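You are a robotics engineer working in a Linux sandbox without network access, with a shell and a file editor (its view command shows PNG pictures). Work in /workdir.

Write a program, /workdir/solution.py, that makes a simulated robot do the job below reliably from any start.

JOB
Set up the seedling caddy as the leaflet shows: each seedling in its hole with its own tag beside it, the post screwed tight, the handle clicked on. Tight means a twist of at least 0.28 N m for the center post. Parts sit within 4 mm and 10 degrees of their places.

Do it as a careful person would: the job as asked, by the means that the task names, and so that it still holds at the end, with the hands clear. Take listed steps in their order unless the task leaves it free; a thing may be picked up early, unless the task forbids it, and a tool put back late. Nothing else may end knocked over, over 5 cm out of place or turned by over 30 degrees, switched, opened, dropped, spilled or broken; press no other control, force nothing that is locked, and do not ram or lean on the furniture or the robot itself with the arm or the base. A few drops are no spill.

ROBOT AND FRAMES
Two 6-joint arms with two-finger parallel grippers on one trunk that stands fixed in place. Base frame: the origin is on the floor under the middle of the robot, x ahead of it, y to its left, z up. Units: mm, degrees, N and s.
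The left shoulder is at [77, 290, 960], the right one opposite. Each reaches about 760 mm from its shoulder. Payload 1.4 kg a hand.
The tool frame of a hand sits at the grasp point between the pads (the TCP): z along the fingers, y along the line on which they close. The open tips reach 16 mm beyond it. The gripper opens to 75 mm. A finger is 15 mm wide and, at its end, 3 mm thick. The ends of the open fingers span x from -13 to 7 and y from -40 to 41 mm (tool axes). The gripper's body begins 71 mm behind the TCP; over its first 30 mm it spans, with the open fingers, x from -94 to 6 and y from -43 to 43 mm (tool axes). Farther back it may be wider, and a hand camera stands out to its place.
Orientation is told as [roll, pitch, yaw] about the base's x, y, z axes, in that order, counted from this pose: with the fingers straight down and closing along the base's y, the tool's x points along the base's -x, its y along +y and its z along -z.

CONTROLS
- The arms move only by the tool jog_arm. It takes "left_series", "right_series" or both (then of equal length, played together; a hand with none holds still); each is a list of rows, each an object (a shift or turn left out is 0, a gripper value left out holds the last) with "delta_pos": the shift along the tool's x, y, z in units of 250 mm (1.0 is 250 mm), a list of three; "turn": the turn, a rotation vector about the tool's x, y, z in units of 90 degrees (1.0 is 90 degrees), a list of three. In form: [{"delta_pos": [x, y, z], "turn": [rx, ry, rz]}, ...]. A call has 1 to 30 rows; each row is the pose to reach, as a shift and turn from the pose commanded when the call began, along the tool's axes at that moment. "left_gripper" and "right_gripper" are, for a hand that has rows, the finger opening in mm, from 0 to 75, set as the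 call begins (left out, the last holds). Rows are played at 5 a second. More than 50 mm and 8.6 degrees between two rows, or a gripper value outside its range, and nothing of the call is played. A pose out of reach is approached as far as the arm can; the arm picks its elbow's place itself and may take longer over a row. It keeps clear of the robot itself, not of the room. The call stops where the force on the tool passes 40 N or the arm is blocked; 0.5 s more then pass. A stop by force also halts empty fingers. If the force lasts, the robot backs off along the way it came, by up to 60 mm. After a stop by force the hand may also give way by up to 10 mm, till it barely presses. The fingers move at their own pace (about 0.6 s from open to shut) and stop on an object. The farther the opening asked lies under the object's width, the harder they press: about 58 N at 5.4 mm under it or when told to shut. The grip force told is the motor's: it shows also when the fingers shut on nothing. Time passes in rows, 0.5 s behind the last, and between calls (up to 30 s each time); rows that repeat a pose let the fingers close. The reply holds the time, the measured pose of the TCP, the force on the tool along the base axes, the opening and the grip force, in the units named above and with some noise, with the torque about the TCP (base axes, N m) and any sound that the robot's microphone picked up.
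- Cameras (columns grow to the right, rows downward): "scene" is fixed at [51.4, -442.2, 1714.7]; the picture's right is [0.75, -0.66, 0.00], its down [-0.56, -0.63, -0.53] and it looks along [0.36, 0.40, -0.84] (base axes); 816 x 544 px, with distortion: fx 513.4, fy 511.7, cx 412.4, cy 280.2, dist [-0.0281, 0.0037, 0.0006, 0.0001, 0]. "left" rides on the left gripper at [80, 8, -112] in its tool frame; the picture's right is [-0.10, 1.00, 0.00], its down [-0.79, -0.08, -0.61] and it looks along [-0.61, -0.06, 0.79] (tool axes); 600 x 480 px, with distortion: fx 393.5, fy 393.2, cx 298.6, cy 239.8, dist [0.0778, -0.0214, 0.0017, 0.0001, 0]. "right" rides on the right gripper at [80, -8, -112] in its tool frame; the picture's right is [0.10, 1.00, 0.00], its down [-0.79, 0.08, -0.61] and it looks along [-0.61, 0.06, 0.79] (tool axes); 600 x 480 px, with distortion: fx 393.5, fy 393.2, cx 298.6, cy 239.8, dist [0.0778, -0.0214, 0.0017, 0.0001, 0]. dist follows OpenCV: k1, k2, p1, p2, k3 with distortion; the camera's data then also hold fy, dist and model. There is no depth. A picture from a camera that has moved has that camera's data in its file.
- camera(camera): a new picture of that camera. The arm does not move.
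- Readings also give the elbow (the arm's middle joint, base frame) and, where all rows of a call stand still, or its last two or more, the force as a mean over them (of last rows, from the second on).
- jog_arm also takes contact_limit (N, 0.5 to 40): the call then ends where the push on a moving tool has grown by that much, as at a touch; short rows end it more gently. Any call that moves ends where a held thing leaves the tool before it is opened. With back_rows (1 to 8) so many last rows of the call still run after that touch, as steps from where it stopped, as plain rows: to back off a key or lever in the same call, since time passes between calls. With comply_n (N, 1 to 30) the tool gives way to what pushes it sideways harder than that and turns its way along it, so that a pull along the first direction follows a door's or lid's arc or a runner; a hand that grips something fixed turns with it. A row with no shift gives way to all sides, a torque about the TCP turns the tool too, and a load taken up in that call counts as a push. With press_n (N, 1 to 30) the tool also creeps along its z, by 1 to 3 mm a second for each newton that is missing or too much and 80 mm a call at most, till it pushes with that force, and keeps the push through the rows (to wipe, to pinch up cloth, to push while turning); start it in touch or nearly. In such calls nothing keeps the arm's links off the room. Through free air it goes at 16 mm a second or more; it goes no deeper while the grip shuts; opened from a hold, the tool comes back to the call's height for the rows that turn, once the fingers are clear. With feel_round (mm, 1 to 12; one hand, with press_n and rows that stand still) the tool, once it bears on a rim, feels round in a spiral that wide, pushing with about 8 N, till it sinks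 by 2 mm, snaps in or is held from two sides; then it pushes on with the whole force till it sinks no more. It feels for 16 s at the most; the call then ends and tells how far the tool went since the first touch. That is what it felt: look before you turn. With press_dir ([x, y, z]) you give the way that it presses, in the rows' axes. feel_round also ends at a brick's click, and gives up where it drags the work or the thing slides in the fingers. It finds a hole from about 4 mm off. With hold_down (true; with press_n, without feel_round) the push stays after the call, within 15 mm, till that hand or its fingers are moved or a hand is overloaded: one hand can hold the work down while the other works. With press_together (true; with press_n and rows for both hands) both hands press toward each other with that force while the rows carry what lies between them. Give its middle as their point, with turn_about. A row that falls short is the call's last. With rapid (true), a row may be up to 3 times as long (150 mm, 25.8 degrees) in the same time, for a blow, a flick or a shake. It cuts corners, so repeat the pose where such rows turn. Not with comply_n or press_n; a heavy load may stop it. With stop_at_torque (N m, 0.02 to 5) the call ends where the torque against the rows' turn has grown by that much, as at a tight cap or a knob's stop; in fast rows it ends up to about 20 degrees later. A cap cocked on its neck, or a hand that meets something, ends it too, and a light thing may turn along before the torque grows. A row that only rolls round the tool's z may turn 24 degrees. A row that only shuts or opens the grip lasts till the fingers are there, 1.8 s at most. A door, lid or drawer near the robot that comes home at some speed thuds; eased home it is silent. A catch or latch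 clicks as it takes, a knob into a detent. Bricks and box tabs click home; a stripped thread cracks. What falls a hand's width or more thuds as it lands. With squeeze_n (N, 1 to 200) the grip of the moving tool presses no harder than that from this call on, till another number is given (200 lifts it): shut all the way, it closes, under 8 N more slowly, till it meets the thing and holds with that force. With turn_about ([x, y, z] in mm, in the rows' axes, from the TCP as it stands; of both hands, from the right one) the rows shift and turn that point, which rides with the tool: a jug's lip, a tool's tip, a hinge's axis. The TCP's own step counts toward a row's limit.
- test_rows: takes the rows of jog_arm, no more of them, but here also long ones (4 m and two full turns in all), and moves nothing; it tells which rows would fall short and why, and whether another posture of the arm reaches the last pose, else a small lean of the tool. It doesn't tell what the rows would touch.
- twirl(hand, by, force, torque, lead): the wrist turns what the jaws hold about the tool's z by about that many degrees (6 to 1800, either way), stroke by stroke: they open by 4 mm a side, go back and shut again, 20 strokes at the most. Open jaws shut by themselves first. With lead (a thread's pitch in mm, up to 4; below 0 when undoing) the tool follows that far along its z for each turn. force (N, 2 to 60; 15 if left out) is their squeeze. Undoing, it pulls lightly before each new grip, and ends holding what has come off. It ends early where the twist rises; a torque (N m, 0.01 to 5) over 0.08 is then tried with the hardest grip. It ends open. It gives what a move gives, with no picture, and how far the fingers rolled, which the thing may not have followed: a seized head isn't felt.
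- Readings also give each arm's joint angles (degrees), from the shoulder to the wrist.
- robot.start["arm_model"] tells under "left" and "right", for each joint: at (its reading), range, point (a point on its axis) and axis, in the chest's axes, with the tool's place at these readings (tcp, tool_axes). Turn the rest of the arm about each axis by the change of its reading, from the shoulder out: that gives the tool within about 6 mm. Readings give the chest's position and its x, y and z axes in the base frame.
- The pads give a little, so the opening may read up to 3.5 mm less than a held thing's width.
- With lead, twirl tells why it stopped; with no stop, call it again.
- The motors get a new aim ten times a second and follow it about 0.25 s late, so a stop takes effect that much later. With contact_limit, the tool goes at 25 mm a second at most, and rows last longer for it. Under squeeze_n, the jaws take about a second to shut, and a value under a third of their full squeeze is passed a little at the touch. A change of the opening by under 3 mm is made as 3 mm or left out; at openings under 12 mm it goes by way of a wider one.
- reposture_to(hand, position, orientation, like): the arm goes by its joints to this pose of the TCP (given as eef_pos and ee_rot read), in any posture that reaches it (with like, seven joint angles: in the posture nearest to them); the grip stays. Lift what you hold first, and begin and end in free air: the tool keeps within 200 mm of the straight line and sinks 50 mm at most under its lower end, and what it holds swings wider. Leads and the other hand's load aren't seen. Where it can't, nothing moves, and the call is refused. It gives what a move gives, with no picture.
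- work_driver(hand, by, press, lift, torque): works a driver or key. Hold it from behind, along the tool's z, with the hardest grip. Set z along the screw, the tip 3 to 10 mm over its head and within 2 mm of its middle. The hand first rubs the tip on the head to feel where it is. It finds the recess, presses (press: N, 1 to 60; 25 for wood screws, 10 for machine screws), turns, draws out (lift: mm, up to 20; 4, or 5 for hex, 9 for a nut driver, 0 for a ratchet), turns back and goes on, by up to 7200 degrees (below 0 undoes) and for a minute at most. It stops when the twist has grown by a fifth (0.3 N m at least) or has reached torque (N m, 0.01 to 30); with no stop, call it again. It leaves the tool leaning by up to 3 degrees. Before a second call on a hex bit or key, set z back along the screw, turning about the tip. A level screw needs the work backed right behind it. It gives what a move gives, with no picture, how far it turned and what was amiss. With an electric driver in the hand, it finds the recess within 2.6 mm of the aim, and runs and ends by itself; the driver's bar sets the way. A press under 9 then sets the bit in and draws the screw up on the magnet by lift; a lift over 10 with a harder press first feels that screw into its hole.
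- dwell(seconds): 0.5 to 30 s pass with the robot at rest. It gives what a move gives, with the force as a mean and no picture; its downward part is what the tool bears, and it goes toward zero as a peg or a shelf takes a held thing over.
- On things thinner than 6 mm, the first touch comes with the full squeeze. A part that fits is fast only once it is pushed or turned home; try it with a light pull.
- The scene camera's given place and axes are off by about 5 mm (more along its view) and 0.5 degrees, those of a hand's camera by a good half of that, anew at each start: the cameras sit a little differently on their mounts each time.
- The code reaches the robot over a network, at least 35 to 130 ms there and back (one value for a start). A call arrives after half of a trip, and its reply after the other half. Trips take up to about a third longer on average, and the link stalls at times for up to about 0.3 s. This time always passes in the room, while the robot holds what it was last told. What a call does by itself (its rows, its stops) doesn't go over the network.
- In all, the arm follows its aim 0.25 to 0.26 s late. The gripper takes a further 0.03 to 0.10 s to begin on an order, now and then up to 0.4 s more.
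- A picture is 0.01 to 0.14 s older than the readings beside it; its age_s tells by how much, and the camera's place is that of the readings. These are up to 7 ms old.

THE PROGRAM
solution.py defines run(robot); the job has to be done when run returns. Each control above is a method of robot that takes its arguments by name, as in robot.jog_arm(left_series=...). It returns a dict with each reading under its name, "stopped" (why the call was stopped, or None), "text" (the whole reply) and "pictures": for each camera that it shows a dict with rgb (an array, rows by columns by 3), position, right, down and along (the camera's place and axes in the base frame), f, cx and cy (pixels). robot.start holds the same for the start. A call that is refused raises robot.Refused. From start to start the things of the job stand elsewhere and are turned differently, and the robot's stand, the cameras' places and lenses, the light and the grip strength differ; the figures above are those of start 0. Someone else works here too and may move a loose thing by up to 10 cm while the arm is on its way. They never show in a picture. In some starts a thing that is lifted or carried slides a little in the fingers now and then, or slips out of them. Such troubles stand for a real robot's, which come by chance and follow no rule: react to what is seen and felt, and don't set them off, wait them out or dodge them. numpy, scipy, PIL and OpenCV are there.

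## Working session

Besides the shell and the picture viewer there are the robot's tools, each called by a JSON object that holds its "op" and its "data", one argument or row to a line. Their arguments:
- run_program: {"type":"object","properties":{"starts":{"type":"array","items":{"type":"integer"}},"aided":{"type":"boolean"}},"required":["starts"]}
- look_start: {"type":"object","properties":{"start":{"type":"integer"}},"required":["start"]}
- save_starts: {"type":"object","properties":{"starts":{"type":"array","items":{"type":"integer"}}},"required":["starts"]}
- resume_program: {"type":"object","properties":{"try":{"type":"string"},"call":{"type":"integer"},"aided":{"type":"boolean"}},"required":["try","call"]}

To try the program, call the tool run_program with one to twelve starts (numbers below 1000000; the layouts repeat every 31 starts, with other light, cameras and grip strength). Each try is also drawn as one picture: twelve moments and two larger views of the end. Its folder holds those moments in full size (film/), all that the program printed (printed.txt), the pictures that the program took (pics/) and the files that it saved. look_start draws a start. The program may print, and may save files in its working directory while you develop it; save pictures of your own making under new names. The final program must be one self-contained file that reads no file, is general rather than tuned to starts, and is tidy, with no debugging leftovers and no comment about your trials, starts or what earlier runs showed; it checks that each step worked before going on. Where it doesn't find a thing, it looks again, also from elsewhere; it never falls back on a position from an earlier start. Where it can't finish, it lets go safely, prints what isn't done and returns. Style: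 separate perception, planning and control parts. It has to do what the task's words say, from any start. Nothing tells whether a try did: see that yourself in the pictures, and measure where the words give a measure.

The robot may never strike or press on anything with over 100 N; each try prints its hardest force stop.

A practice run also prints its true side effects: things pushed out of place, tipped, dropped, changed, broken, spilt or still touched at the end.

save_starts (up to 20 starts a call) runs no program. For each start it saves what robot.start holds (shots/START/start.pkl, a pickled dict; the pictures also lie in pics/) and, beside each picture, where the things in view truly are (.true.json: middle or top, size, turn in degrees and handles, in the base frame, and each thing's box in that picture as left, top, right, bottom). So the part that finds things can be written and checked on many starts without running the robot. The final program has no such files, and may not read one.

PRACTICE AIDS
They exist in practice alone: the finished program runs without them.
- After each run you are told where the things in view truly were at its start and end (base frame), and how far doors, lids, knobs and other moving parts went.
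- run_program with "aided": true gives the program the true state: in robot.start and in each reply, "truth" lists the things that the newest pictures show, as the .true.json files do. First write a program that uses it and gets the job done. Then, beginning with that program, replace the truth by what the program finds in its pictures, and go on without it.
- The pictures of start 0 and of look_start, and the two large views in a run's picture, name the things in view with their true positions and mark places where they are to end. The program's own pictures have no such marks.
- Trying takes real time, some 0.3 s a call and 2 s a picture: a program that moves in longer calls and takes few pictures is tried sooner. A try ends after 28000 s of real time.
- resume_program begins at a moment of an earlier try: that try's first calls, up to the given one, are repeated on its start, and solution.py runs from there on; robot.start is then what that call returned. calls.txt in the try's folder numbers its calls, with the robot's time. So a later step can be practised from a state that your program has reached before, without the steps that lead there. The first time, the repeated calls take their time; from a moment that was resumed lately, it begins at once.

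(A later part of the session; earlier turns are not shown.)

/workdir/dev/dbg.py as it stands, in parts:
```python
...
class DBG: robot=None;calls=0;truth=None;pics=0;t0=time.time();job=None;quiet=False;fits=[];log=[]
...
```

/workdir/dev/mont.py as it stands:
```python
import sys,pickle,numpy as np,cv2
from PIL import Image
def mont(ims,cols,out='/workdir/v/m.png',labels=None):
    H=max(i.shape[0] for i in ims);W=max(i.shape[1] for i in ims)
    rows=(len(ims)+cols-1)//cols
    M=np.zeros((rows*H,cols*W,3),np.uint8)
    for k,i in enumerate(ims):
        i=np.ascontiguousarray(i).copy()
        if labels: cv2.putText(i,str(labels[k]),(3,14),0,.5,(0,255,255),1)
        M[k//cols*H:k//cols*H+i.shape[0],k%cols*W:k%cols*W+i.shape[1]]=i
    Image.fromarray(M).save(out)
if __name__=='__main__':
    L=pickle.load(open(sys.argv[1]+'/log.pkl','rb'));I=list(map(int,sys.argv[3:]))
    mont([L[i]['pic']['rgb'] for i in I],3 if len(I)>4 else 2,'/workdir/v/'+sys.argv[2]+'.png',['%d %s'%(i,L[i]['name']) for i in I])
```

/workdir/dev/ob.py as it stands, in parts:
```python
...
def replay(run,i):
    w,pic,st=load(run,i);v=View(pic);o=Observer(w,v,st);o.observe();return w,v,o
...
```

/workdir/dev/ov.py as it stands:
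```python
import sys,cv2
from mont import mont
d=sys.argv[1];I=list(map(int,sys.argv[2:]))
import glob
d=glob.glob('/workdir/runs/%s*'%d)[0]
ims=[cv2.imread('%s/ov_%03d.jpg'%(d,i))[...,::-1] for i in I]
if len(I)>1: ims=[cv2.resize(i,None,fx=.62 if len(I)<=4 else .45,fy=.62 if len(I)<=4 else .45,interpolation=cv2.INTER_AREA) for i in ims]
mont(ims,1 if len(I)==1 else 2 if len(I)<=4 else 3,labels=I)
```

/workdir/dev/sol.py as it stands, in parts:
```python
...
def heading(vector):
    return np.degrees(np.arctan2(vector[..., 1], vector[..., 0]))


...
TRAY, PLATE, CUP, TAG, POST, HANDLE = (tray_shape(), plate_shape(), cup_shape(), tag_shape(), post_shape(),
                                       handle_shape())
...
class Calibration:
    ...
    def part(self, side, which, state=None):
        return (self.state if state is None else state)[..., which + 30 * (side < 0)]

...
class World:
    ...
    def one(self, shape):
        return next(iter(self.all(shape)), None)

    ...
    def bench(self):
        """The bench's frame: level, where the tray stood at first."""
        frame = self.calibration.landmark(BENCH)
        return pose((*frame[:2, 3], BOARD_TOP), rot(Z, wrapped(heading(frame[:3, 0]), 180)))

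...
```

{"op": "run_program", "data": {
  "starts": [2,4,1,30],
  "aided": true
}}

```text
start 2: the program ran to its end; ended at 489 s after 245 calls; force stops 1, the hardest at 40 N; side effects: caddy plate is still touched; picture: runs/029_start2/film.png
truly, at the start (base frame, mm): cup plate middle [564.0, 384.0, 764.0], turned -90.0 degrees; collard seedling middle [649.0, -111.0, 794.0], turned -100.0 degrees; collard tag middle [459.0, -280.0, 778.0], turned -90.0 degrees; kohlrabi seedling middle [569.0, -93.0, 794.0], turned 113.0 degrees; kohlrabi tag middle [409.0, -280.0, 778.0], turned -90.0 degrees; mustard seedling middle [673.0, -206.0, 795.0], turned -93.0 degrees; mustard tag middle [409.0, -110.0, 778.0], turned -90.0 degrees; mustard seedling middle [568.0, -295.0, 795.0], turned -122.0 degrees; mustard tag middle [459.0, -195.0, 778.0], turned -90.0 degrees; collard seedling middle [510.0, -188.0, 794.0], turned 27.0 degrees; collard tag middle [459.0, -110.0, 778.0], turned -90.0 degrees; kohlrabi seedling middle [672.0, -314.0, 794.0], turned -126.0 degrees; kohlrabi tag middle [409.0, -195.0, 778.0], turned -90.0 degrees; center post middle [430.0, 304.0, 762.0], turned -77.0 degrees; carry handle middle [349.0, 442.0, 751.0], turned 91.0 degrees; caddy board middle [544.0, 80.0, 754.0], turned -90.0 degrees
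truly, at the end (base frame, mm): cup plate middle [531.0, 97.0, 857.0], turned -92.0 degrees; collard seedling middle [649.0, -111.0, 794.0], turned -100.0 degrees; collard tag middle [459.0, -280.0, 778.0], turned -90.0 degrees; kohlrabi seedling middle [569.0, -93.0, 794.0], turned 113.0 degrees; kohlrabi tag middle [409.0, -280.0, 778.0], turned -90.0 degrees; mustard seedling middle [673.0, -206.0, 795.0], turned -93.0 degrees; mustard tag middle [409.0, -110.0, 778.0], turned -90.0 degrees; mustard seedling middle [568.0, -295.0, 795.0], turned -122.0 degrees; mustard tag middle [459.0, -195.0, 778.0], turned -90.0 degrees; collard seedling middle [510.0, -188.0, 794.0], turned 27.0 degrees; collard tag middle [459.0, -110.0, 778.0], turned -90.0 degrees; kohlrabi seedling middle [672.0, -314.0, 794.0], turned -126.0 degrees; kohlrabi tag middle [409.0, -195.0, 778.0], turned -90.0 degrees; center post middle [435.0, 305.0, 762.0], turned 1.0 degrees; green drip tray middle [568.0, 78.0, 780.0], turned -90.0 degrees; caddy board middle [544.0, 80.0, 754.0], turned -90.0 degrees
e plate down
   ! 240 None {'stops so far': '1, the hardest at 40 N'}
   ! 241 None {'stops so far': '1, the hardest at 40 N'}
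Trouble: there is no way to set the plate down
   ! 242 None {'stops so far': '1, the hardest at 40 N'}
   ! 243 None {'stops so far': '1, the hardest at 40 N'}
Trouble: there is no way to set the plate down
   ! 244 None {'stops so far': '1, the hardest at 40 N'}
   ! 245 None {'stops so far': '1, the hardest at 40 N'}
Trouble: there is no way to set the plate down
    mustard seedling seen [   3.68 -373.44    4.29] yaw -1.8 tilt 0.8 true [   4. -375.   45.] yaw -122.0 tilt 0 err [0.3  1.4  3.28]
    collard seedling UNSEEN [ -56.49 -265.96    2.87] yaw -3.7 tilt 0.4 true [ -54. -268.   44.] yaw 27.0 tilt 0 err [-2.45  2.32  2.87]
    collard seedling UNSEEN [  85.42 -186.98    0.39] yaw 0.3 tilt 0.1 true [  85. -191.   44.] yaw -100.0 tilt 0 err [0.38 4.05 0.39]
    kohlrabi seedling seen [   5.93 -172.76    3.62] yaw -9.5 tilt 0.2 true [   5. -173.   44.] yaw 113.0 tilt 0 err [1.09 0.2  3.62]
    mustard seedling seen [ 109.56 -287.96    2.73] yaw -3.1 tilt 0.7 true [ 109. -286.   45.] yaw -93.0 tilt 0 err [ 1.06 -1.78  1.72]
    plate seen [ 5.22  0.54 81.3 ] yaw -0.3 tilt 1.0 true [ 3.  2. 84.] yaw -90.0 tilt 1 err [ 2.17 -1.43  0.8 ]
    post UNSEEN [-119.15  177.53    8.61] yaw -26.6 tilt 87.2 true [-129.  225.   12.] yaw 1.0 tilt 86 err [-1.29  4.29 -0.81]
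    handle UNSEEN [-227.24  367.62    2.66] yaw -2.9 tilt 105.2 true [-215.  362.    1.] yaw 91.0 tilt 104 err [ 5.59  5.75 -3.18]
    kohlrabi seedling UNSEEN [ 106.99 -391.15    0.28] yaw 2.6 tilt 0.4 true [ 108. -394.   44.] yaw -126.0 tilt 0 err [-0.69  2.78  0.27]
    mustard tag UNSEEN [-149.25 -187.73   -1.19] yaw 178.6 tilt 7.0 true [-155. -190.   28.] yaw -90.0 tilt 0 err [ 2.58  3.58 -1.4 ]
    kohlrabi tag UNSEEN [-155.48 -355.36    0.33] yaw -0.5 tilt 0.6 true [-155. -360.   28.] yaw -90.0 tilt 0 err [-0.22  4.48  0.33]
    kohlrabi tag UNSEEN [-154.66 -270.87    0.15] yaw -0.5 tilt 0.4 true [-155. -275.   28.] yaw -90.0 tilt 0 err [0.51 4.21 0.15]
    collard tag UNSEEN [-104.18 -356.35   -0.49] yaw -0.2 tilt 0.5 true [-105. -360.   28.] yaw -90.0 tilt 0 err [ 0.61  3.73 -0.49]
    mustard tag UNSEEN [-100.39 -271.92   -0.58] yaw 179.9 tilt 6.1 true [-105. -275.   28.] yaw -90.0 tilt 0 err [ 1.63  3.33 -0.74]
    collard tag UNSEEN [-101.82 -187.35   -0.39] yaw -0.3 tilt 1.7 true [-105. -190.   28.] yaw -90.0 tilt 0 err [ 2.53  3.14 -0.4 ]
END t=489 real 721

start 4: the program ran to its end; ended at 1134 s after 537 calls; force stops 0; side effects: none; picture: runs/029_start4/film.png
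truly, at the start (base frame, mm): cup plate middle [488.0, 419.0, 764.0], turned 6.0 degrees; collard seedling middle [499.0, -111.0, 794.0], turned -100.0 degrees; collard tag middle [309.0, -280.0, 778.0], turned -90.0 degrees; kohlrabi seedling middle [382.0, -105.0, 794.0], turned -21.0 degrees; kohlrabi tag middle [259.0, -280.0, 778.0], turned -90.0 degrees; mustard seedling middle [499.0, -195.0, 795.0], turned -88.0 degrees; mustard tag middle [259.0, -110.0, 778.0], turned -90.0 degrees; mustard seedling middle [419.0, -290.0, 795.0], turned 4.0 degrees; mustard tag middle [309.0, -195.0, 778.0], turned -90.0 degrees; collard seedling middle [368.0, -200.0, 794.0], turned 48.0 degrees; collard tag middle [309.0, -110.0, 778.0], turned -90.0 degrees; kohlrabi seedling middle [532.0, -335.0, 794.0], turned -149.0 degrees; kohlrabi tag middle [259.0, -195.0, 778.0], turned -90.0 degrees; center post middle [277.0, 354.0, 762.0], turned 149.0 degrees; carry handle middle [255.0, 457.0, 761.0], turned 141.0 degrees; caddy board middle [394.0, 80.0, 754.0], turned -90.0 degrees
truly, at the end (base frame, mm): cup plate middle [414.0, 83.0, 783.0], turned -91.0 degrees; collard seedling middle [371.0, 165.0, 798.0], turned -169.0 degrees; collard tag middle [499.0, 82.0, 808.0], turned -91.0 degrees; kohlrabi seedling middle [373.0, 83.0, 798.0], turned -96.0 degrees; kohlrabi tag middle [497.0, 2.0, 808.0], turned -91.0 degrees; mustard seedling middle [459.0, 163.0, 799.0], turned 15.0 degrees; mustard tag middle [500.0, 162.0, 808.0], turned -91.0 degrees; mustard seedling middle [371.0, 4.0, 799.0], turned 1.0 degrees; mustard tag middle [326.0, 5.0, 808.0], turned -91.0 degrees; collard seedling middle [458.0, 84.0, 798.0], turned -13.0 degrees; collard tag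 middle [330.0, 165.0, 808.0], turned -92.0 degrees; kohlrabi seedling middle [457.0, 3.0, 798.0], turned -97.0 degrees; kohlrabi tag middle [329.0, 85.0, 808.0], turned -91.0 degrees; center post middle [415.0, 83.0, 851.0], turned 45.0 degrees; carry handle middle [415.0, 83.0, 911.0], turned 86.0 degrees; dosing cup middle [604.0, -680.0, 925.0], turned -90.0 degrees
.41 -0.21  0.2 ]
   held collard tag seen [-84.21  82.28  69.66] yaw -0.3 tilt 15.5 true [-84.  89.  96.] yaw -91.0 tilt 15 err [-0.51  0.75  0.64]
 pic 108 c525 L 0.3s 16 SeSePlPoHaSeSeSeSeTaTaTaTaTa | pl:125/138 ta:69/70 
     peck [0. 0.] [0. 0.] [ 0.74 -0.34  1.41] [-0.2, 0.5, 13.5]
     peck [-0.44  0.41] [-0.37  0.17] [-1.83  0.28 -9.96] [-0.1, -0.1, 1.3]
     down [-1.66  0.37  0.56] [-0.2, 0.6, 4.1]
 pic 109 c536 L 0.3s 16 SeSePlPoHaSeSeSeSeTaTaTaTaTa | pl:129/137 
   after collard tag seen [-85.01  84.83  30.59] yaw -1.5 tilt 0.1 true [-84.  85.  58.] yaw -92.0 tilt 0 err [-0.99 -0.12  0.59]
MARK s19 call 536
    kohlrabi seedling seen [-43.68   4.32   6.26] yaw -75.2 tilt 0.2 true [-41.   3.  48.] yaw -96.0 tilt 0 err [-2.73  1.47  2.26]
    collard seedling seen [-42.84  84.8    4.98] yaw -75.7 tilt 1.0 true [-43.  85.  48.] yaw -169.0 tilt 0 err [0.05 0.55 0.97]
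    plate seen [-0.23  3.33 29.93] yaw -0.8 tilt 0.1 true [ 0.  3. 33.] yaw -91.0 tilt 0 err [-0.24  0.33  0.43]
    post seen [ 0.99  2.25 47.66] yaw 70.8 tilt 0.1 true [  1.   3. 101.] yaw 45.0 tilt 0 err [-0.03 -0.64 -0.34]
    handle seen [ -0.28   3.19 141.85] yaw 176.3 tilt 0.7 true [  1.   3. 161.] yaw 86.0 tilt 0 err [-1.12  0.34 -0.67]
    mustard seedling seen [41.17 82.73  6.47] yaw 89.2 tilt 0.5 true [45. 83. 49.] yaw 15.0 tilt 0 err [-4.13  0.    1.47]
    mustard seedling seen [-44.7  -74.01   5.9 ] yaw -0.3 tilt 0.3 true [-43. -76.  49.] yaw 1.0 tilt 0 err [-1.81  2.21  0.9 ]
    kohlrabi seedling seen [ 39.91 -74.48   5.94] yaw 43.8 tilt 0.2 true [ 43. -77.  48.] yaw -97.0 tilt 0 err [-3.11  2.7   1.94]
    collard seedling seen [40.27  4.73  5.26] yaw -76.0 tilt 0.3 true [44.  4. 48.] yaw -13.0 tilt 0 err [-3.63  0.91  1.26]
    collard tag seen [-85.01  84.83  30.59] yaw -1.5 tilt 0.1 true [-84.  85.  58.] yaw -92.0 tilt 0 err [-0.99 -0.12  0.59]
    mustard tag seen [83.88 82.59 29.94] yaw -1.3 tilt 0.2 true [86. 82. 58.] yaw -91.0 tilt 0 err [-2.18  0.49 -0.06]
    collard tag seen [84.09  2.29 30.2 ] yaw -0.8 tilt 0.6 true [85.  2. 58.] yaw -91.0 tilt 0 err [-0.61  0.25  0.19]
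    kohlrabi tag seen [ 82.73 -77.62  30.48] yaw -0.9 tilt 0.5 true [ 83. -78.  58.] yaw -91.0 tilt 0 err [-0.16  0.16  0.48]
    kohlrabi tag seen [-85.58   5.26  30.19] yaw -0.8 tilt 0.6 true [-85.   5.  58.] yaw -91.0 tilt 0 err [-0.31  0.11  0.18]
    mustard tag seen [-85.95 -75.22  30.5 ] yaw 179.2 tilt 4.0 true [-88. -75.  58.] yaw -91.0 tilt 3 err [0.15 0.33 0.43]
END t=1134 real 1822

start 1: the program ran to its end; ended at 446 s after 210 calls; force stops 0; side effects: none; picture: runs/029_start1/film.png
truly, at the start (base frame, mm): cup plate middle [594.0, 429.0, 764.0], turned -15.0 degrees; collard seedling middle [599.0, -110.0, 794.0], turned -100.0 degrees; collard tag middle [409.0, -280.0, 778.0], turned -90.0 degrees; kohlrabi seedling middle [473.0, -118.0, 794.0], turned 106.0 degrees; kohlrabi tag middle [359.0, -280.0, 778.0], turned -90.0 degrees; mustard seedling middle [599.0, -195.0, 795.0], turned -88.0 degrees; mustard tag middle [359.0, -110.0, 778.0], turned -90.0 degrees; mustard seedling middle [473.0, -307.0, 795.0], turned 134.0 degrees; mustard tag middle [409.0, -195.0, 778.0], turned -90.0 degrees; collard seedling middle [527.0, -216.0, 794.0], turned -170.0 degrees; collard tag middle [409.0, -110.0, 778.0], turned -90.0 degrees; kohlrabi seedling middle [577.0, -422.0, 764.0], turned 5.0 degrees; kohlrabi tag middle [359.0, -195.0, 778.0], turned -90.0 degrees; center post middle [356.0, 272.0, 762.0], turned -4.0 degrees; carry handle middle [376.0, 344.0, 761.0], turned -178.0 degrees; caddy board middle [494.0, 80.0, 754.0], turned -90.0 degrees
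truly, at the end (base frame, mm): cup plate middle [513.0, 81.0, 783.0], turned -90.0 degrees; collard tag middle [409.0, -280.0, 778.0], turned -90.0 degrees; kohlrabi seedling middle [473.0, -118.0, 794.0], turned 106.0 degrees; kohlrabi tag middle [359.0, -280.0, 778.0], turned -90.0 degrees; mustard seedling middle [556.0, 161.0, 799.0], turned -93.0 degrees; mustard tag middle [359.0, -110.0, 778.0], turned -90.0 degrees; mustard seedling middle [473.0, -307.0, 795.0], turned 134.0 degrees; mustard tag middle [409.0, -195.0, 778.0], turned -90.0 degrees; collard tag middle [409.0, -110.0, 778.0], turned -90.0 degrees; kohlrabi tag middle [359.0, -195.0, 778.0], turned -90.0 degrees; center post middle [356.0, 272.0, 762.0], turned -4.0 degrees; carry handle middle [376.0, 344.0, 761.0], turned -178.0 degrees
c 45 c189 R 0.3s 16 SeSeSePlSeSeSe | pl:45/46 se:16/65 se:32/75 
Trouble: there is no way to bring the kohlrabi seedling to its place
Trouble: there is no way to bring the kohlrabi seedling to its place
Trouble: there is no way to bring the kohlrabi seedling to its place
Trouble: there is no way to bring the kohlrabi seedling to its place
Trouble: there is no way to bring the kohlrabi seedling to its place
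Trouble: there is no way to bring the kohlrabi seedling to its place
FAILED set a kohlrabi seedling
    post UNSEEN [-101.92  194.64    6.37] yaw 54.7 tilt 87.3 true [-158.  192.   12.] yaw -4.0 tilt 87 err [ 3.47  8.53 -3.09]
    collard seedling seen [  83.26 -188.67    2.  ] yaw -9.5 tilt 0.4 true [  85. -190.   44.] yaw -100.0 tilt 0 err [-1.99  1.52  2.  ]
    kohlrabi seedling seen [ -41.32 -197.39    1.99] yaw -1.5 tilt 0.6 true [ -41. -198.   44.] yaw 106.0 tilt 0 err [-0.68  0.94  1.98]
    mustard seedling seen [ -41.9  -384.97    1.2 ] yaw -2.3 tilt 0.6 true [ -41. -387.   45.] yaw 134.0 tilt 0 err [-0.98  2.51  0.2 ]
    plate seen [-0.19  1.66 29.89] yaw -0.4 tilt 0.1 true [-1.  1. 33.] yaw -90.0 tilt 0 err [0.81 0.67 0.39]
    handle UNSEEN [-135.16  248.26   14.35] yaw 92.8 tilt 102.3 true [-138.  264.   11.] yaw -178.0 tilt 104 err [ 2.42  2.31 -0.6 ]
    mustard seedling seen [41.74 81.71  5.6 ] yaw -0.5 tilt 0.6 true [42. 81. 49.] yaw -93.0 tilt 0 err [-0.49  0.33  0.59]
    collard seedling seen [42.91  0.79  6.07] yaw -60.5 tilt 0.3 true [ 59. -71.  53.] yaw 73.0 tilt 68 err [-16.32  71.82  -2.93]
    kohlrabi tag UNSEEN [-151.94 -270.89   -0.29] yaw -0.2 tilt 1.0 true [-155. -275.   28.] yaw -90.0 tilt 0 err [ 3.52  3.98 -0.3 ]
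    kohlrabi tag UNSEEN [-152.37 -355.86   -0.26] yaw -0.2 tilt 1.1 true [-155. -360.   28.] yaw -90.0 tilt 0 err [ 3.1   3.88 -0.27]
    mustard tag UNSEEN [-156.04 -186.69   -0.33] yaw 179.4 tilt 0.4 true [-155. -190.   28.] yaw -90.0 tilt 0 err [-0.97  3.11 -0.33]
    collard tag UNSEEN [-102.8  -355.96   -0.23] yaw 0.3 tilt 1.6 true [-105. -360.   28.] yaw -90.0 tilt 0 err [ 2.93  3.7  -0.24]
    collard tag UNSEEN [-106.01 -186.62    0.27] yaw 0.4 tilt 0.2 true [-105. -190.   28.] yaw -90.0 tilt 0 err [-1.05  3.45  0.27]
    mustard tag UNSEEN [-105.43 -273.82   -0.13] yaw -0.6 tilt 1.4 true [-105. -275.   28.] yaw -90.0 tilt 0 err [ 0.21  0.93 -0.14]
    kohlrabi seedling seen [ 27.47 -84.37  37.11] yaw -145.8 tilt 82.5 true [ 59. -71.  53.] yaw 73.0 tilt 68 err [  8.97   2.85 -10.14]
END t=446 real 589

start 30: the program ran to its end; ended at 375 s after 175 calls; force stops 0; side effects: none; picture: runs/029_start30/film.png
truly, at the start (base frame, mm): cup plate middle [494.0, 365.0, 764.0], turned -90.0 degrees; collard seedling middle [549.0, -111.0, 794.0], turned -100.0 degrees; collard tag middle [359.0, -280.0, 778.0], turned -90.0 degrees; kohlrabi seedling middle [471.0, -89.0, 794.0], turned 145.0 degrees; kohlrabi tag middle [309.0, -280.0, 778.0], turned -90.0 degrees; mustard seedling middle [549.0, -195.0, 795.0], turned -88.0 degrees; mustard tag middle [309.0, -110.0, 778.0], turned -90.0 degrees; mustard seedling middle [407.0, -306.0, 795.0], turned 83.0 degrees; mustard tag middle [359.0, -195.0, 778.0], turned -90.0 degrees; collard seedling middle [422.0, -187.0, 794.0], turned -77.0 degrees; collard tag middle [359.0, -110.0, 778.0], turned -90.0 degrees; kohlrabi seedling middle [505.0, -403.0, 763.0], turned -17.0 degrees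; kohlrabi tag middle [309.0, -195.0, 778.0], turned -90.0 degrees; center post middle [315.0, 273.0, 762.0], turned 14.0 degrees; carry handle middle [270.0, 366.0, 761.0], turned 83.0 degrees; caddy board middle [444.0, 80.0, 754.0], turned -90.0 degrees
truly, at the end (base frame, mm): cup plate middle [465.0, 81.0, 783.0], turned -90.0 degrees; collard seedling middle [549.0, -111.0, 794.0], turned -100.0 degrees; kohlrabi seedling middle [472.0, -86.0, 794.0], turned 143.0 degrees; kohlrabi tag middle [309.0, -280.0, 778.0], turned -90.0 degrees; mustard seedling middle [509.0, 159.0, 799.0], turned -111.0 degrees; mustard seedling middle [407.0, -306.0, 795.0], turned 83.0 degrees; collard seedling middle [508.0, 81.0, 798.0], turned -138.0 degrees; collard tag middle [359.0, -110.0, 778.0], turned -90.0 degrees; kohlrabi seedling middle [500.0, -14.0, 803.0], turned 115.0 degrees; center post middle [315.0, 273.0, 762.0], turned 14.0 degrees; carry handle middle [270.0, 366.0, 761.0], turned 83.0 degrees
e: there is no way to bring the kohlrabi seedling to its place
Trouble: there is no way to bring the kohlrabi seedling to its place
Trouble: there is no way to bring the kohlrabi seedling to its place
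Trouble: there is no way to bring the kohlrabi seedling to its place
Trouble: there is no way to bring the kohlrabi seedling to its place
Trouble: there is no way to bring the kohlrabi seedling to its place
Trouble: there is no way to bring the kohlrabi seedling to its place
FAILED set a kohlrabi seedling
    post UNSEEN [-95.83 207.18   7.06] yaw 37.5 tilt 86.1 true [-149.  193.   12.] yaw 14.0 tilt 87 err [ 2.04  0.7  -1.31]
    collard seedling UNSEEN [  86.62 -189.75    0.18] yaw 3.7 tilt 0.1 true [  85. -191.   44.] yaw -100.0 tilt 0 err [1.55 1.22 0.18]
    kohlrabi seedling seen [   6.91 -165.86    0.77] yaw -2.5 tilt 0.2 true [   8. -166.   44.] yaw 143.0 tilt 0 err [-0.94  0.21  0.77]
    mustard seedling seen [43.83 79.12  5.22] yaw -29.8 tilt 0.1 true [45. 79. 49.] yaw -111.0 tilt 0 err [-1.09  0.06  0.22]
    plate seen [ 0.56  0.3  30.12] yaw -0.1 tilt 0.0 true [ 1.  1. 33.] yaw -90.0 tilt 0 err [-0.43 -0.7   0.62]
    handle UNSEEN [-211.85  285.78   17.69] yaw -6.8 tilt 102.6 true [-194.  286.   11.] yaw 83.0 tilt 102 err [ 0.05 -2.4   2.67]
    collard seedling seen [42.46  1.1   5.36] yaw -60.5 tilt 0.1 true [44.  1. 48.] yaw -138.0 tilt 0 err [-1.63  0.16  1.36]
    mustard seedling UNSEEN [ -57.34 -385.77    0.06] yaw -2.8 tilt 0.2 true [ -57. -386.   45.] yaw 83.0 tilt 0 err [-0.21  0.18 -0.94]
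    kohlrabi tag UNSEEN [-154.31 -274.85    0.1 ] yaw -1.1 tilt 1.0 true [-155. -275.   28.] yaw -90.0 tilt 0 err [ 1.06 -0.15  0.09]
    kohlrabi tag UNSEEN [-154.83 -360.07   -0.7 ] yaw 0.4 tilt 0.9 true [-155. -360.   28.] yaw -90.0 tilt 0 err [ 0.53 -0.36 -0.71]
    mustard tag UNSEEN [-154.56 -189.58   -0.44] yaw -179.7 tilt 0.8 true [-155. -190.   28.] yaw -90.0 tilt 0 err [ 0.84  0.41 -0.44]
    mustard tag UNSEEN [-103.59 -275.07   -0.83] yaw -179.3 tilt 1.4 true [-105. -275.   28.] yaw -90.0 tilt 0 err [ 0.82  0.26 -0.84]
    collard tag UNSEEN [-105.37 -360.28   -0.28] yaw 179.4 tilt 1.4 true [-105. -360.   28.] yaw -90.0 tilt 0 err [ 0.34 -0.27 -0.29]
    collard tag UNSEEN [-102.06 -189.98   -0.29] yaw 0.6 tilt 2.3 true [-105. -190.   28.] yaw -90.0 tilt 0 err [ 1.93  0.46 -0.31]
    kohlrabi seedling seen [  26.57 -129.94   34.44] yaw -148.7 tilt 79.4 true [ 36. -94.  53.] yaw 115.0 tilt 80 err [ 21.7   -5.91 -10.48]
END t=375 real 527
```

```bash
cd /workdir; for d in runs/029*; do echo $d; grep -E "STEP|Trouble|FAILED|END|   ! " $d/printed.txt | grep -v "torque grew" | cut -c1-150; done
```

```text
runs/029_start1
STEP 0 find the parts t=0 real 0
STEP 1 lay the plate on the tray t=81 real 74
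STEP 2 bring the caddy within reach t=174 real 213
STEP 3 set a mustard seedling t=174 real 213
STEP 4 set a collard seedling t=269 real 334
STEP 5 set a kohlrabi seedling t=310 real 392
   ! 176 stopped in row 10 (right hand): the held thing left the tool; the commanded pose is now the measured one {}
Trouble: the right arm stopped: stopped in row 10 (right hand): the held thing left the tool; the commanded pose is now the measured one
   ! 177 stopped in row 1 (right hand): the held thing left the tool; the commanded pose is now the measured one {}
Trouble: the right arm stopped: stopped in row 1 (right hand): the held thing left the tool; the commanded pose is now the measured one
Trouble: there is no way to bring the kohlrabi seedling to its place
Trouble: there is no way to bring the kohlrabi seedling to its place
Trouble: there is no way to bring the kohlrabi seedling to its place
Trouble: there is no way to bring the kohlrabi seedling to its place
Trouble: there is no way to bring the kohlrabi seedling to its place
Trouble: there is no way to bring the kohlrabi seedling to its place
FAILED set a kohlrabi seedling
END t=446 real 589
runs/029_start2
STEP 0 find the parts t=0 real 0
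STEP 1 lay the plate on the tray t=66 real 64
Trouble: the plate does not go in
Trouble: the plate does not go in
Trouble: the plate does not go in
Trouble: the plate does not go in
   ! 223 stopped in row 8 (left hand): the force on the tool passed its limit at 40 N (the readings are from after the stop); the commanded pose is no
Trouble: the left arm stopped: stopped in row 8 (left hand): the force on the tool passed its limit at 40 N (the readings are from after the stop); th
   ! 224 None {'stops so far': '1, the hardest at 40 N'}
   ! 225 None {'stops so far': '1, the hardest at 40 N'}
   ! 226 None {'stops so far': '1, the hardest at 40 N'}
Trouble: there is no way to set the plate down
   ! 228 None {'stops so far': '1, the hardest at 40 N'}
   ! 229 None {'stops so far': '1, the hardest at 40 N'}
Trouble: there is no way to set the plate down
   ! 230 None {'stops so far': '1, the hardest at 40 N'}
   ! 231 None {'stops so far': '1, the hardest at 40 N'}
Trouble: there is no way to set the plate down
FAILED lay the plate on the tray
Trouble: there is no way to set the plate down
   ! 232 None {'stops so far': '1, the hardest at 40 N'}
   ! 233 None {'stops so far': '1, the hardest at 40 N'}
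Trouble: there is no way to set the plate down
   ! 234 None {'stops so far': '1, the hardest at 40 N'}
   ! 235 None {'stops so far': '1, the hardest at 40 N'}
Trouble: there is no way to set the plate down
   ! 236 None {'stops so far': '1, the hardest at 40 N'}
   ! 237 None {'stops so far': '1, the hardest at 40 N'}
Trouble: there is no way to set the plate down
   ! 238 None {'stops so far': '1, the hardest at 40 N'}
   ! 239 None {'stops so far': '1, the hardest at 40 N'}
Trouble: there is no way to set the plate down
   ! 240 None {'stops so far': '1, the hardest at 40 N'}
   ! 241 None {'stops so far': '1, the hardest at 40 N'}
Trouble: there is no way to set the plate down
   ! 242 None {'stops so far': '1, the hardest at 40 N'}
   ! 243 None {'stops so far': '1, the hardest at 40 N'}
Trouble: there is no way to set the plate down
   ! 244 None {'stops so far': '1, the hardest at 40 N'}
   ! 245 None {'stops so far': '1, the hardest at 40 N'}
Trouble: there is no way to set the plate down
END t=489 real 721
runs/029_start30
STEP 0 find the parts t=0 real 0
STEP 1 lay the plate on the tray t=78 real 76
STEP 2 bring the caddy within reach t=123 real 149
STEP 3 set a mustard seedling t=123 real 149
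STEP 4 set a collard seedling t=167 real 212
STEP 5 set a kohlrabi seedling t=216 real 285
Trouble: there is no way to bring the kohlrabi seedling to its place
Trouble: there is no way to bring the kohlrabi seedling to its place
Trouble: there is no way to bring the kohlrabi seedling to its place
Trouble: there is no way to bring the kohlrabi seedling to its place
Trouble: there is no way to bring the kohlrabi seedling to its place
Trouble: there is no way to bring the kohlrabi seedling to its place
Trouble: there is no way to bring the kohlrabi seedling to its place
Trouble: there is no way to bring the kohlrabi seedling to its place
FAILED set a kohlrabi seedling
END t=375 real 527
runs/029_start4
STEP 0 find the parts t=0 real 0
STEP 1 lay the plate on the tray t=80 real 73
STEP 2 bring the caddy within reach t=127 real 138
STEP 3 set a mustard seedling t=127 real 138
STEP 4 set a collard seedling t=169 real 193
STEP 5 set a kohlrabi seedling t=206 real 247
STEP 6 set a collard seedling t=250 real 308
STEP 7 set a kohlrabi seedling t=288 real 362
STEP 8 set a mustard seedling t=325 real 423
STEP 9 set a mustard tag t=357 real 467
STEP 10 set a collard tag t=415 real 559
STEP 11 set a kohlrabi tag t=498 real 695
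STEP 12 set a collard tag t=570 real 829
STEP 13 set a kohlrabi tag t=618 real 901
STEP 14 set a mustard tag t=656 real 967
STEP 15 screw the post tight t=686 real 1024
STEP 16 put the caddy where it stood t=971 real 1619
STEP 17 click the handle on t=971 real 1619
   ! 483 None {'heard': 'snap'}
STEP 18 check the caddy t=1042 real 1705
END t=1134 real 1822
```

```bash
cd /workdir; cat runs/029_start2/printed.txt | cut -c1-200 | sed -n 1,75p
```

```text
STEP 0 find the parts t=0 real 0
 pic 1 c6 L 0.1s 1 Tr |  
 pic 2 c8 L 1.2s 4 TrSeSeSe | tr:145/166 
 pic 3 c10 L 0.2s 4 Tr | tr:111/118 
 pic 4 c12 L 0.5s 5 TrSeSe | tr:203/208 
 pic 5 c14 L 1.1s 6 TrSeSeSe | tr:119/124 
 pic 6 c16 L 0.4s 7 TrPl | tr:33/61 tr:63/64 
 pic 7 c18 L 0.7s 9 TrPlPoHa | tr:54/58 pl:338/351 
 pic 8 c21 R 0.3s 9 TrSeSePlPo | tr:206/211 pl:217/250 
 pic 9 c23 R 0.2s 9 TrSeSePl | tr:185/201 pl:202/240 
 pic 10 c25 R 0.6s 9 TrPl | tr:182/182 pl:377/425 
 pic 11 c27 R 0.2s 9 TrPl | tr:158/166 pl:257/270 
 pic 12 c29 R 0.4s 10 TrSeSeSeSeSe | tr:63/68 se:17/62 
 pic 13 c31 R 0.1s 10 SeSeSeSeSe |  
 pic 14 c33 R 0.8s 15 TrSeSeSeSeTaTaTaTaTa | tr:99/104 
 pic 15 c35 R 0.6s 15 TrSeSeSeSeSeTaTaTaTaTa | tr:57/64 ta:23/33 
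    mustard seedling seen [   0.97 -371.78    2.4 ] yaw -1.9 tilt 0.5 true [   4. -375.   45.] yaw -122.0 tilt 0 err [-2.93  3.56  1.4 ]
    collard seedling seen [ -55.67 -265.34    1.77] yaw -3.8 tilt 1.0 true [ -54. -268.   44.] yaw 27.0 tilt 0 err [-2.03  3.32  1.76]
    collard seedling seen [  85.53 -187.39    0.42] yaw 0.3 tilt 0.1 true [  85. -191.   44.] yaw -100.0 tilt 0 err [0.5  3.63 0.42]
    kohlrabi seedling UNSEEN [   4.65 -170.43    1.75] yaw -9.5 tilt 0.7 true [   5. -173.   44.] yaw 113.0 tilt 0 err [-0.68  2.95  1.74]
    mustard seedling seen [ 109.38 -283.73    0.32] yaw -3.0 tilt 0.3 true [ 109. -286.   45.] yaw -93.0 tilt 0 err [ 0.52  2.42 -0.68]
    plate UNSEEN [  3.78 306.89  10.9 ] yaw -0.6 tilt 0.1 true [  0. 304.  14.] yaw -90.0 tilt 0 err [3.78 2.89 0.4 ]
    post UNSEEN [-119.15  177.53    8.63] yaw -26.7 tilt 87.2 true [-134.  224.   12.] yaw -77.0 tilt 87 err [ 3.71  5.29 -0.78]
    handle UNSEEN [-227.24  367.62    2.71] yaw -2.9 tilt 105.2 true [-215.  362.    1.] yaw 91.0 tilt 104 err [ 5.59  5.75 -3.14]
    kohlrabi seedling seen [ 107.02 -391.87    0.69] yaw 2.5 tilt 0.2 true [ 108. -394.   44.] yaw -126.0 tilt 0 err [-0.95  2.28  0.69]
    mustard tag seen [-155.25 -186.9    -0.48] yaw 179.2 tilt 1.4 true [-155. -190.   28.] yaw -90.0 tilt 0 err [-0.78  2.71 -0.48]
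    kohlrabi tag seen [-155.58 -355.52    0.23] yaw -0.2 tilt 0.5 true [-155. -360.   28.] yaw -90.0 tilt 0 err [-0.41  4.32  0.23]
    kohlrabi tag seen [-154.51 -270.61   -0.07] yaw -0.4 tilt 0.1 true [-155. -275.   28.] yaw -90.0 tilt 0 err [ 0.46  4.43 -0.07]
    collard tag seen [-104.18 -356.35   -0.51] yaw -0.2 tilt 0.4 true [-105. -360.   28.] yaw -90.0 tilt 0 err [ 0.61  3.73 -0.51]
    mustard tag seen [-100.36 -270.97   -0.56] yaw 179.8 tilt 6.6 true [-105. -275.   28.] yaw -90.0 tilt 0 err [ 1.45  3.93 -0.75]
MARK s1 call 35
STEP 1 lay the plate on the tray t=66 real 64
 pic 16 c37 R 0.5s 16 TrSeSeSeSeSeSeTaTaTaTaTa | tr:58/59 ta:26/38 
 pic 17 c41 L 0.1s 16 TrPl | tr:53/58 pl:285/296 
PLAN t=79 plate L cost 0.3 tilt 20>20 az -40>-40 [ 0.  0. 30.] 
   before plate seen [  3.25 306.39  10.77] yaw -0.6 tilt 0.1 true [  0. 304.  14.] yaw -90.0 tilt 0 err [3.25 2.39 0.27]
 pic 18 c49 L 0.1s 16 TrPl | tr:38/38 pl:187/206 
    width 23.2 55.1 [-2.68 -0.01 -1.44  0.03 -0.35  0.14]
   held plate seen [ -2.42 305.67  38.73] yaw -0.7 tilt 1.7 true [ -6. 303.  42.] yaw -90.0 tilt 2 err [3.68 2.69 0.23]
 pic 19 c51 L 0.2s 16 SeSeSePl | pl:179/206 
     peck [0. 0.] [0. 0.] [-0.23 -0.5   0.67] [5.3, -2.3, 5.3]
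     peck [-0.44  0.41] [0.11 0.25] [0.09 1.53 0.25] [3.9, -1.5, 5.8]
     peck [ 0.07 -0.85] [-0.15 -0.31] [ 0.88 -0.54  0.12] [5.7, -2.8, 6.1]
     peck [0.63 0.82] [-0.56 -0.47] [-0.06  0.84  0.05] [5.0, -1.4, 6.5]
     peck [-1.18 -0.21] [-0.21 -0.47] [-1.78  0.62 -0.  ] [0.7, -0.6, 5.6]
     peck [ 1.13 -0.72] [ 0.09 -0.88] [ 0.66 -1.4   0.1 ] [6.6, -2.8, 7.2]
 pic 20 c62 L 0.2s 16 SeSeSePl | pl:183/206 
     peck [-0.38  1.42] [ 0.32 -0.55] [0.17 0.66 0.44] [4.7, -1.9, 6.5]
     peck [-0.73 -1.41] [ 0.05 -0.17] [ 0.13 -0.63  0.6 ] [4.0, -1.0, 5.7]
     peck [1.59 0.58] [-0.38 -0.56] [ 0.03 -1.47  0.52] [4.0, -1.9, 6.1]
     peck [-1.66  0.69] [0.4  0.47] [-1.55  1.61  0.47] [5.1, -2.9, 5.9]
     peck [ 0.8  -1.72] [0.35 0.01] [ 1.   -0.35  0.64] [5.9, -1.5, 7.1]
     peck [0.6 1.9] [ 0.24 -0.68] [ 0.13 -0.87  0.54] [5.2, -1.0, 6.6]
 pic 21 c70 L 0.2s 16 SeSeSePl | pl:178/206 
     peck [-1.8  -1.04] [0.48 0.7 ] [-2.57  0.61  0.64] [-0.5, -0.6, 4.2]
     peck [ 2.11 -0.47] [ 0.86 -0.12] [ 1.43 -1.16  0.5 ] [3.5, -2.2, 7.1]
     peck [-1.29  1.84] [1.2  0.22] [-0.21 -0.9   0.84] [5.7, -2.8, 5.5]
     peck [-0.3 -2.3] [0.67 1.59] [-0.03  0.05  0.47] [2.3, -1.4, 4.7]
     peck [1.84 1.54] [0.53 0.42] [0.71 0.74 0.69] [7.7, -3.0, 7.2]
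     peck [-2.47  0.11] [1.09 0.82] [-0.14  0.81  0.58] [2.4, -0.6, 4.8]
 pic 22 c78 L 0.2s 16 SeSeSePl | pl:178/206 
     peck [ 1.8 -1.8] [-0.07  0.47] [ 1.48 -1.5   0.3 ] [-2.1, 1.2, 4.5]
     peck [-0.11  2.61] [0.09 0.32] [ 0.22 -0.05  0.87] [5.6, -3.0, 5.6]
     peck [-1.72 -2.06] [-0.08  1.65] [-0.6   0.15  0.62] [5.5, -1.2, 6.2]
     peck [2.73 0.36] [-0.64  0.54] [ 1.95 -2.04  0.61] [5.1, -1.7, 6.4]
     peck [-2.31  1.61] [-0.25  1.75] [-1.38  0.07  0.38] [4.4, -2.3, 7.5]
     peck [ 0.62 -2.81] [-0.71  2.51] [-0.39 -0.98  0.5 ] [3.9, -1.7, 5.1]
 pic 23 c86 L 0.2s 16 SeSeSePl | pl:180/207 
Trouble: the plate does not go in
 pic 24 c90 L 0.2s 16 SeSeSePl | pl:177/207 
     peck [0. 0.] [0. 0.] [-0.23 -0.88  0.82] [3.9, -2.2, 4.3]
     peck [-0.44  0.41] [0.12 0.44] [-0.   -0.31  0.67] [4.6, -2.2, 5.6]
     peck [ 0.07 -0.85] [-0.1  0.8] [-0.29 -0.93  0.61] [3.9, -2.2, 5.6]
     peck [0.63 0.82] [0.08 0.84] [0.08 0.58 0.71] [4.1, -1.3, 6.2]
     peck [-1.18 -0.21] [0.36 0.96] [-2.66 -0.94  0.44] [6.6, -2.8, 6.9]
```

```bash
cd /workdir/dev && cat > t15.py <<'E'
from ob import *
import sys
run=sys.argv[1]
for i in map(int,sys.argv[2:]):
    w,v,o=replay(run,i);c=w.calibration
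    t=w.one(TRAY);p=w.one(PLATE)
    T=[x for x in DBG.truth if 'tray' in x['name'] or 'plate' in x['name']]
    print(i,'bench',w.bench[:3,3],'tray',t.frame[:3,3],'%.1f'%heading(t.frame[:3,0]),'sd',np.sqrt(np.diag(c.spread)[66:68]),'plate',p and p.frame[:3,3],[(x['name'][-5:],x['centre']) for x in T],'sh',c.part(o.stance.side,c.SHOULDER)[:3],'off',c.part(o.stance.side,c.OFFSET))
E
python3 t15.py 029_start2 2 3 4 5 6 7 8 9 10 11 12 14 16 17 18 19 20 23 24 | cut -c1-250; python3 ov.py 029_start2 6 7 17 19
```

```text
Traceback (most recent call last):
  File "/workdir/dev/t15.py", line 5, in <module>
    w,v,o=replay(run,i);c=w.calibration
          ~~~~~~^^^^^^^
  File "/workdir/dev/ob.py", line 9, in replay
    w,pic,st=load(run,i);v=View(pic);o=Observer(w,v,st);o.observe();return w,v,o
             ~~~~^^^^^^^
  File "/workdir/dev/ob.py", line 6, in load
    w,pic,st,truth=Up(open(f,'rb')).load();DBG.truth=truth;DBG.fits=[]
                   ~~~~~~~~~~~~~~~~~~~~~^^
  File "<string>", line 2191, in persistent_load
KeyError: 'bench'
```

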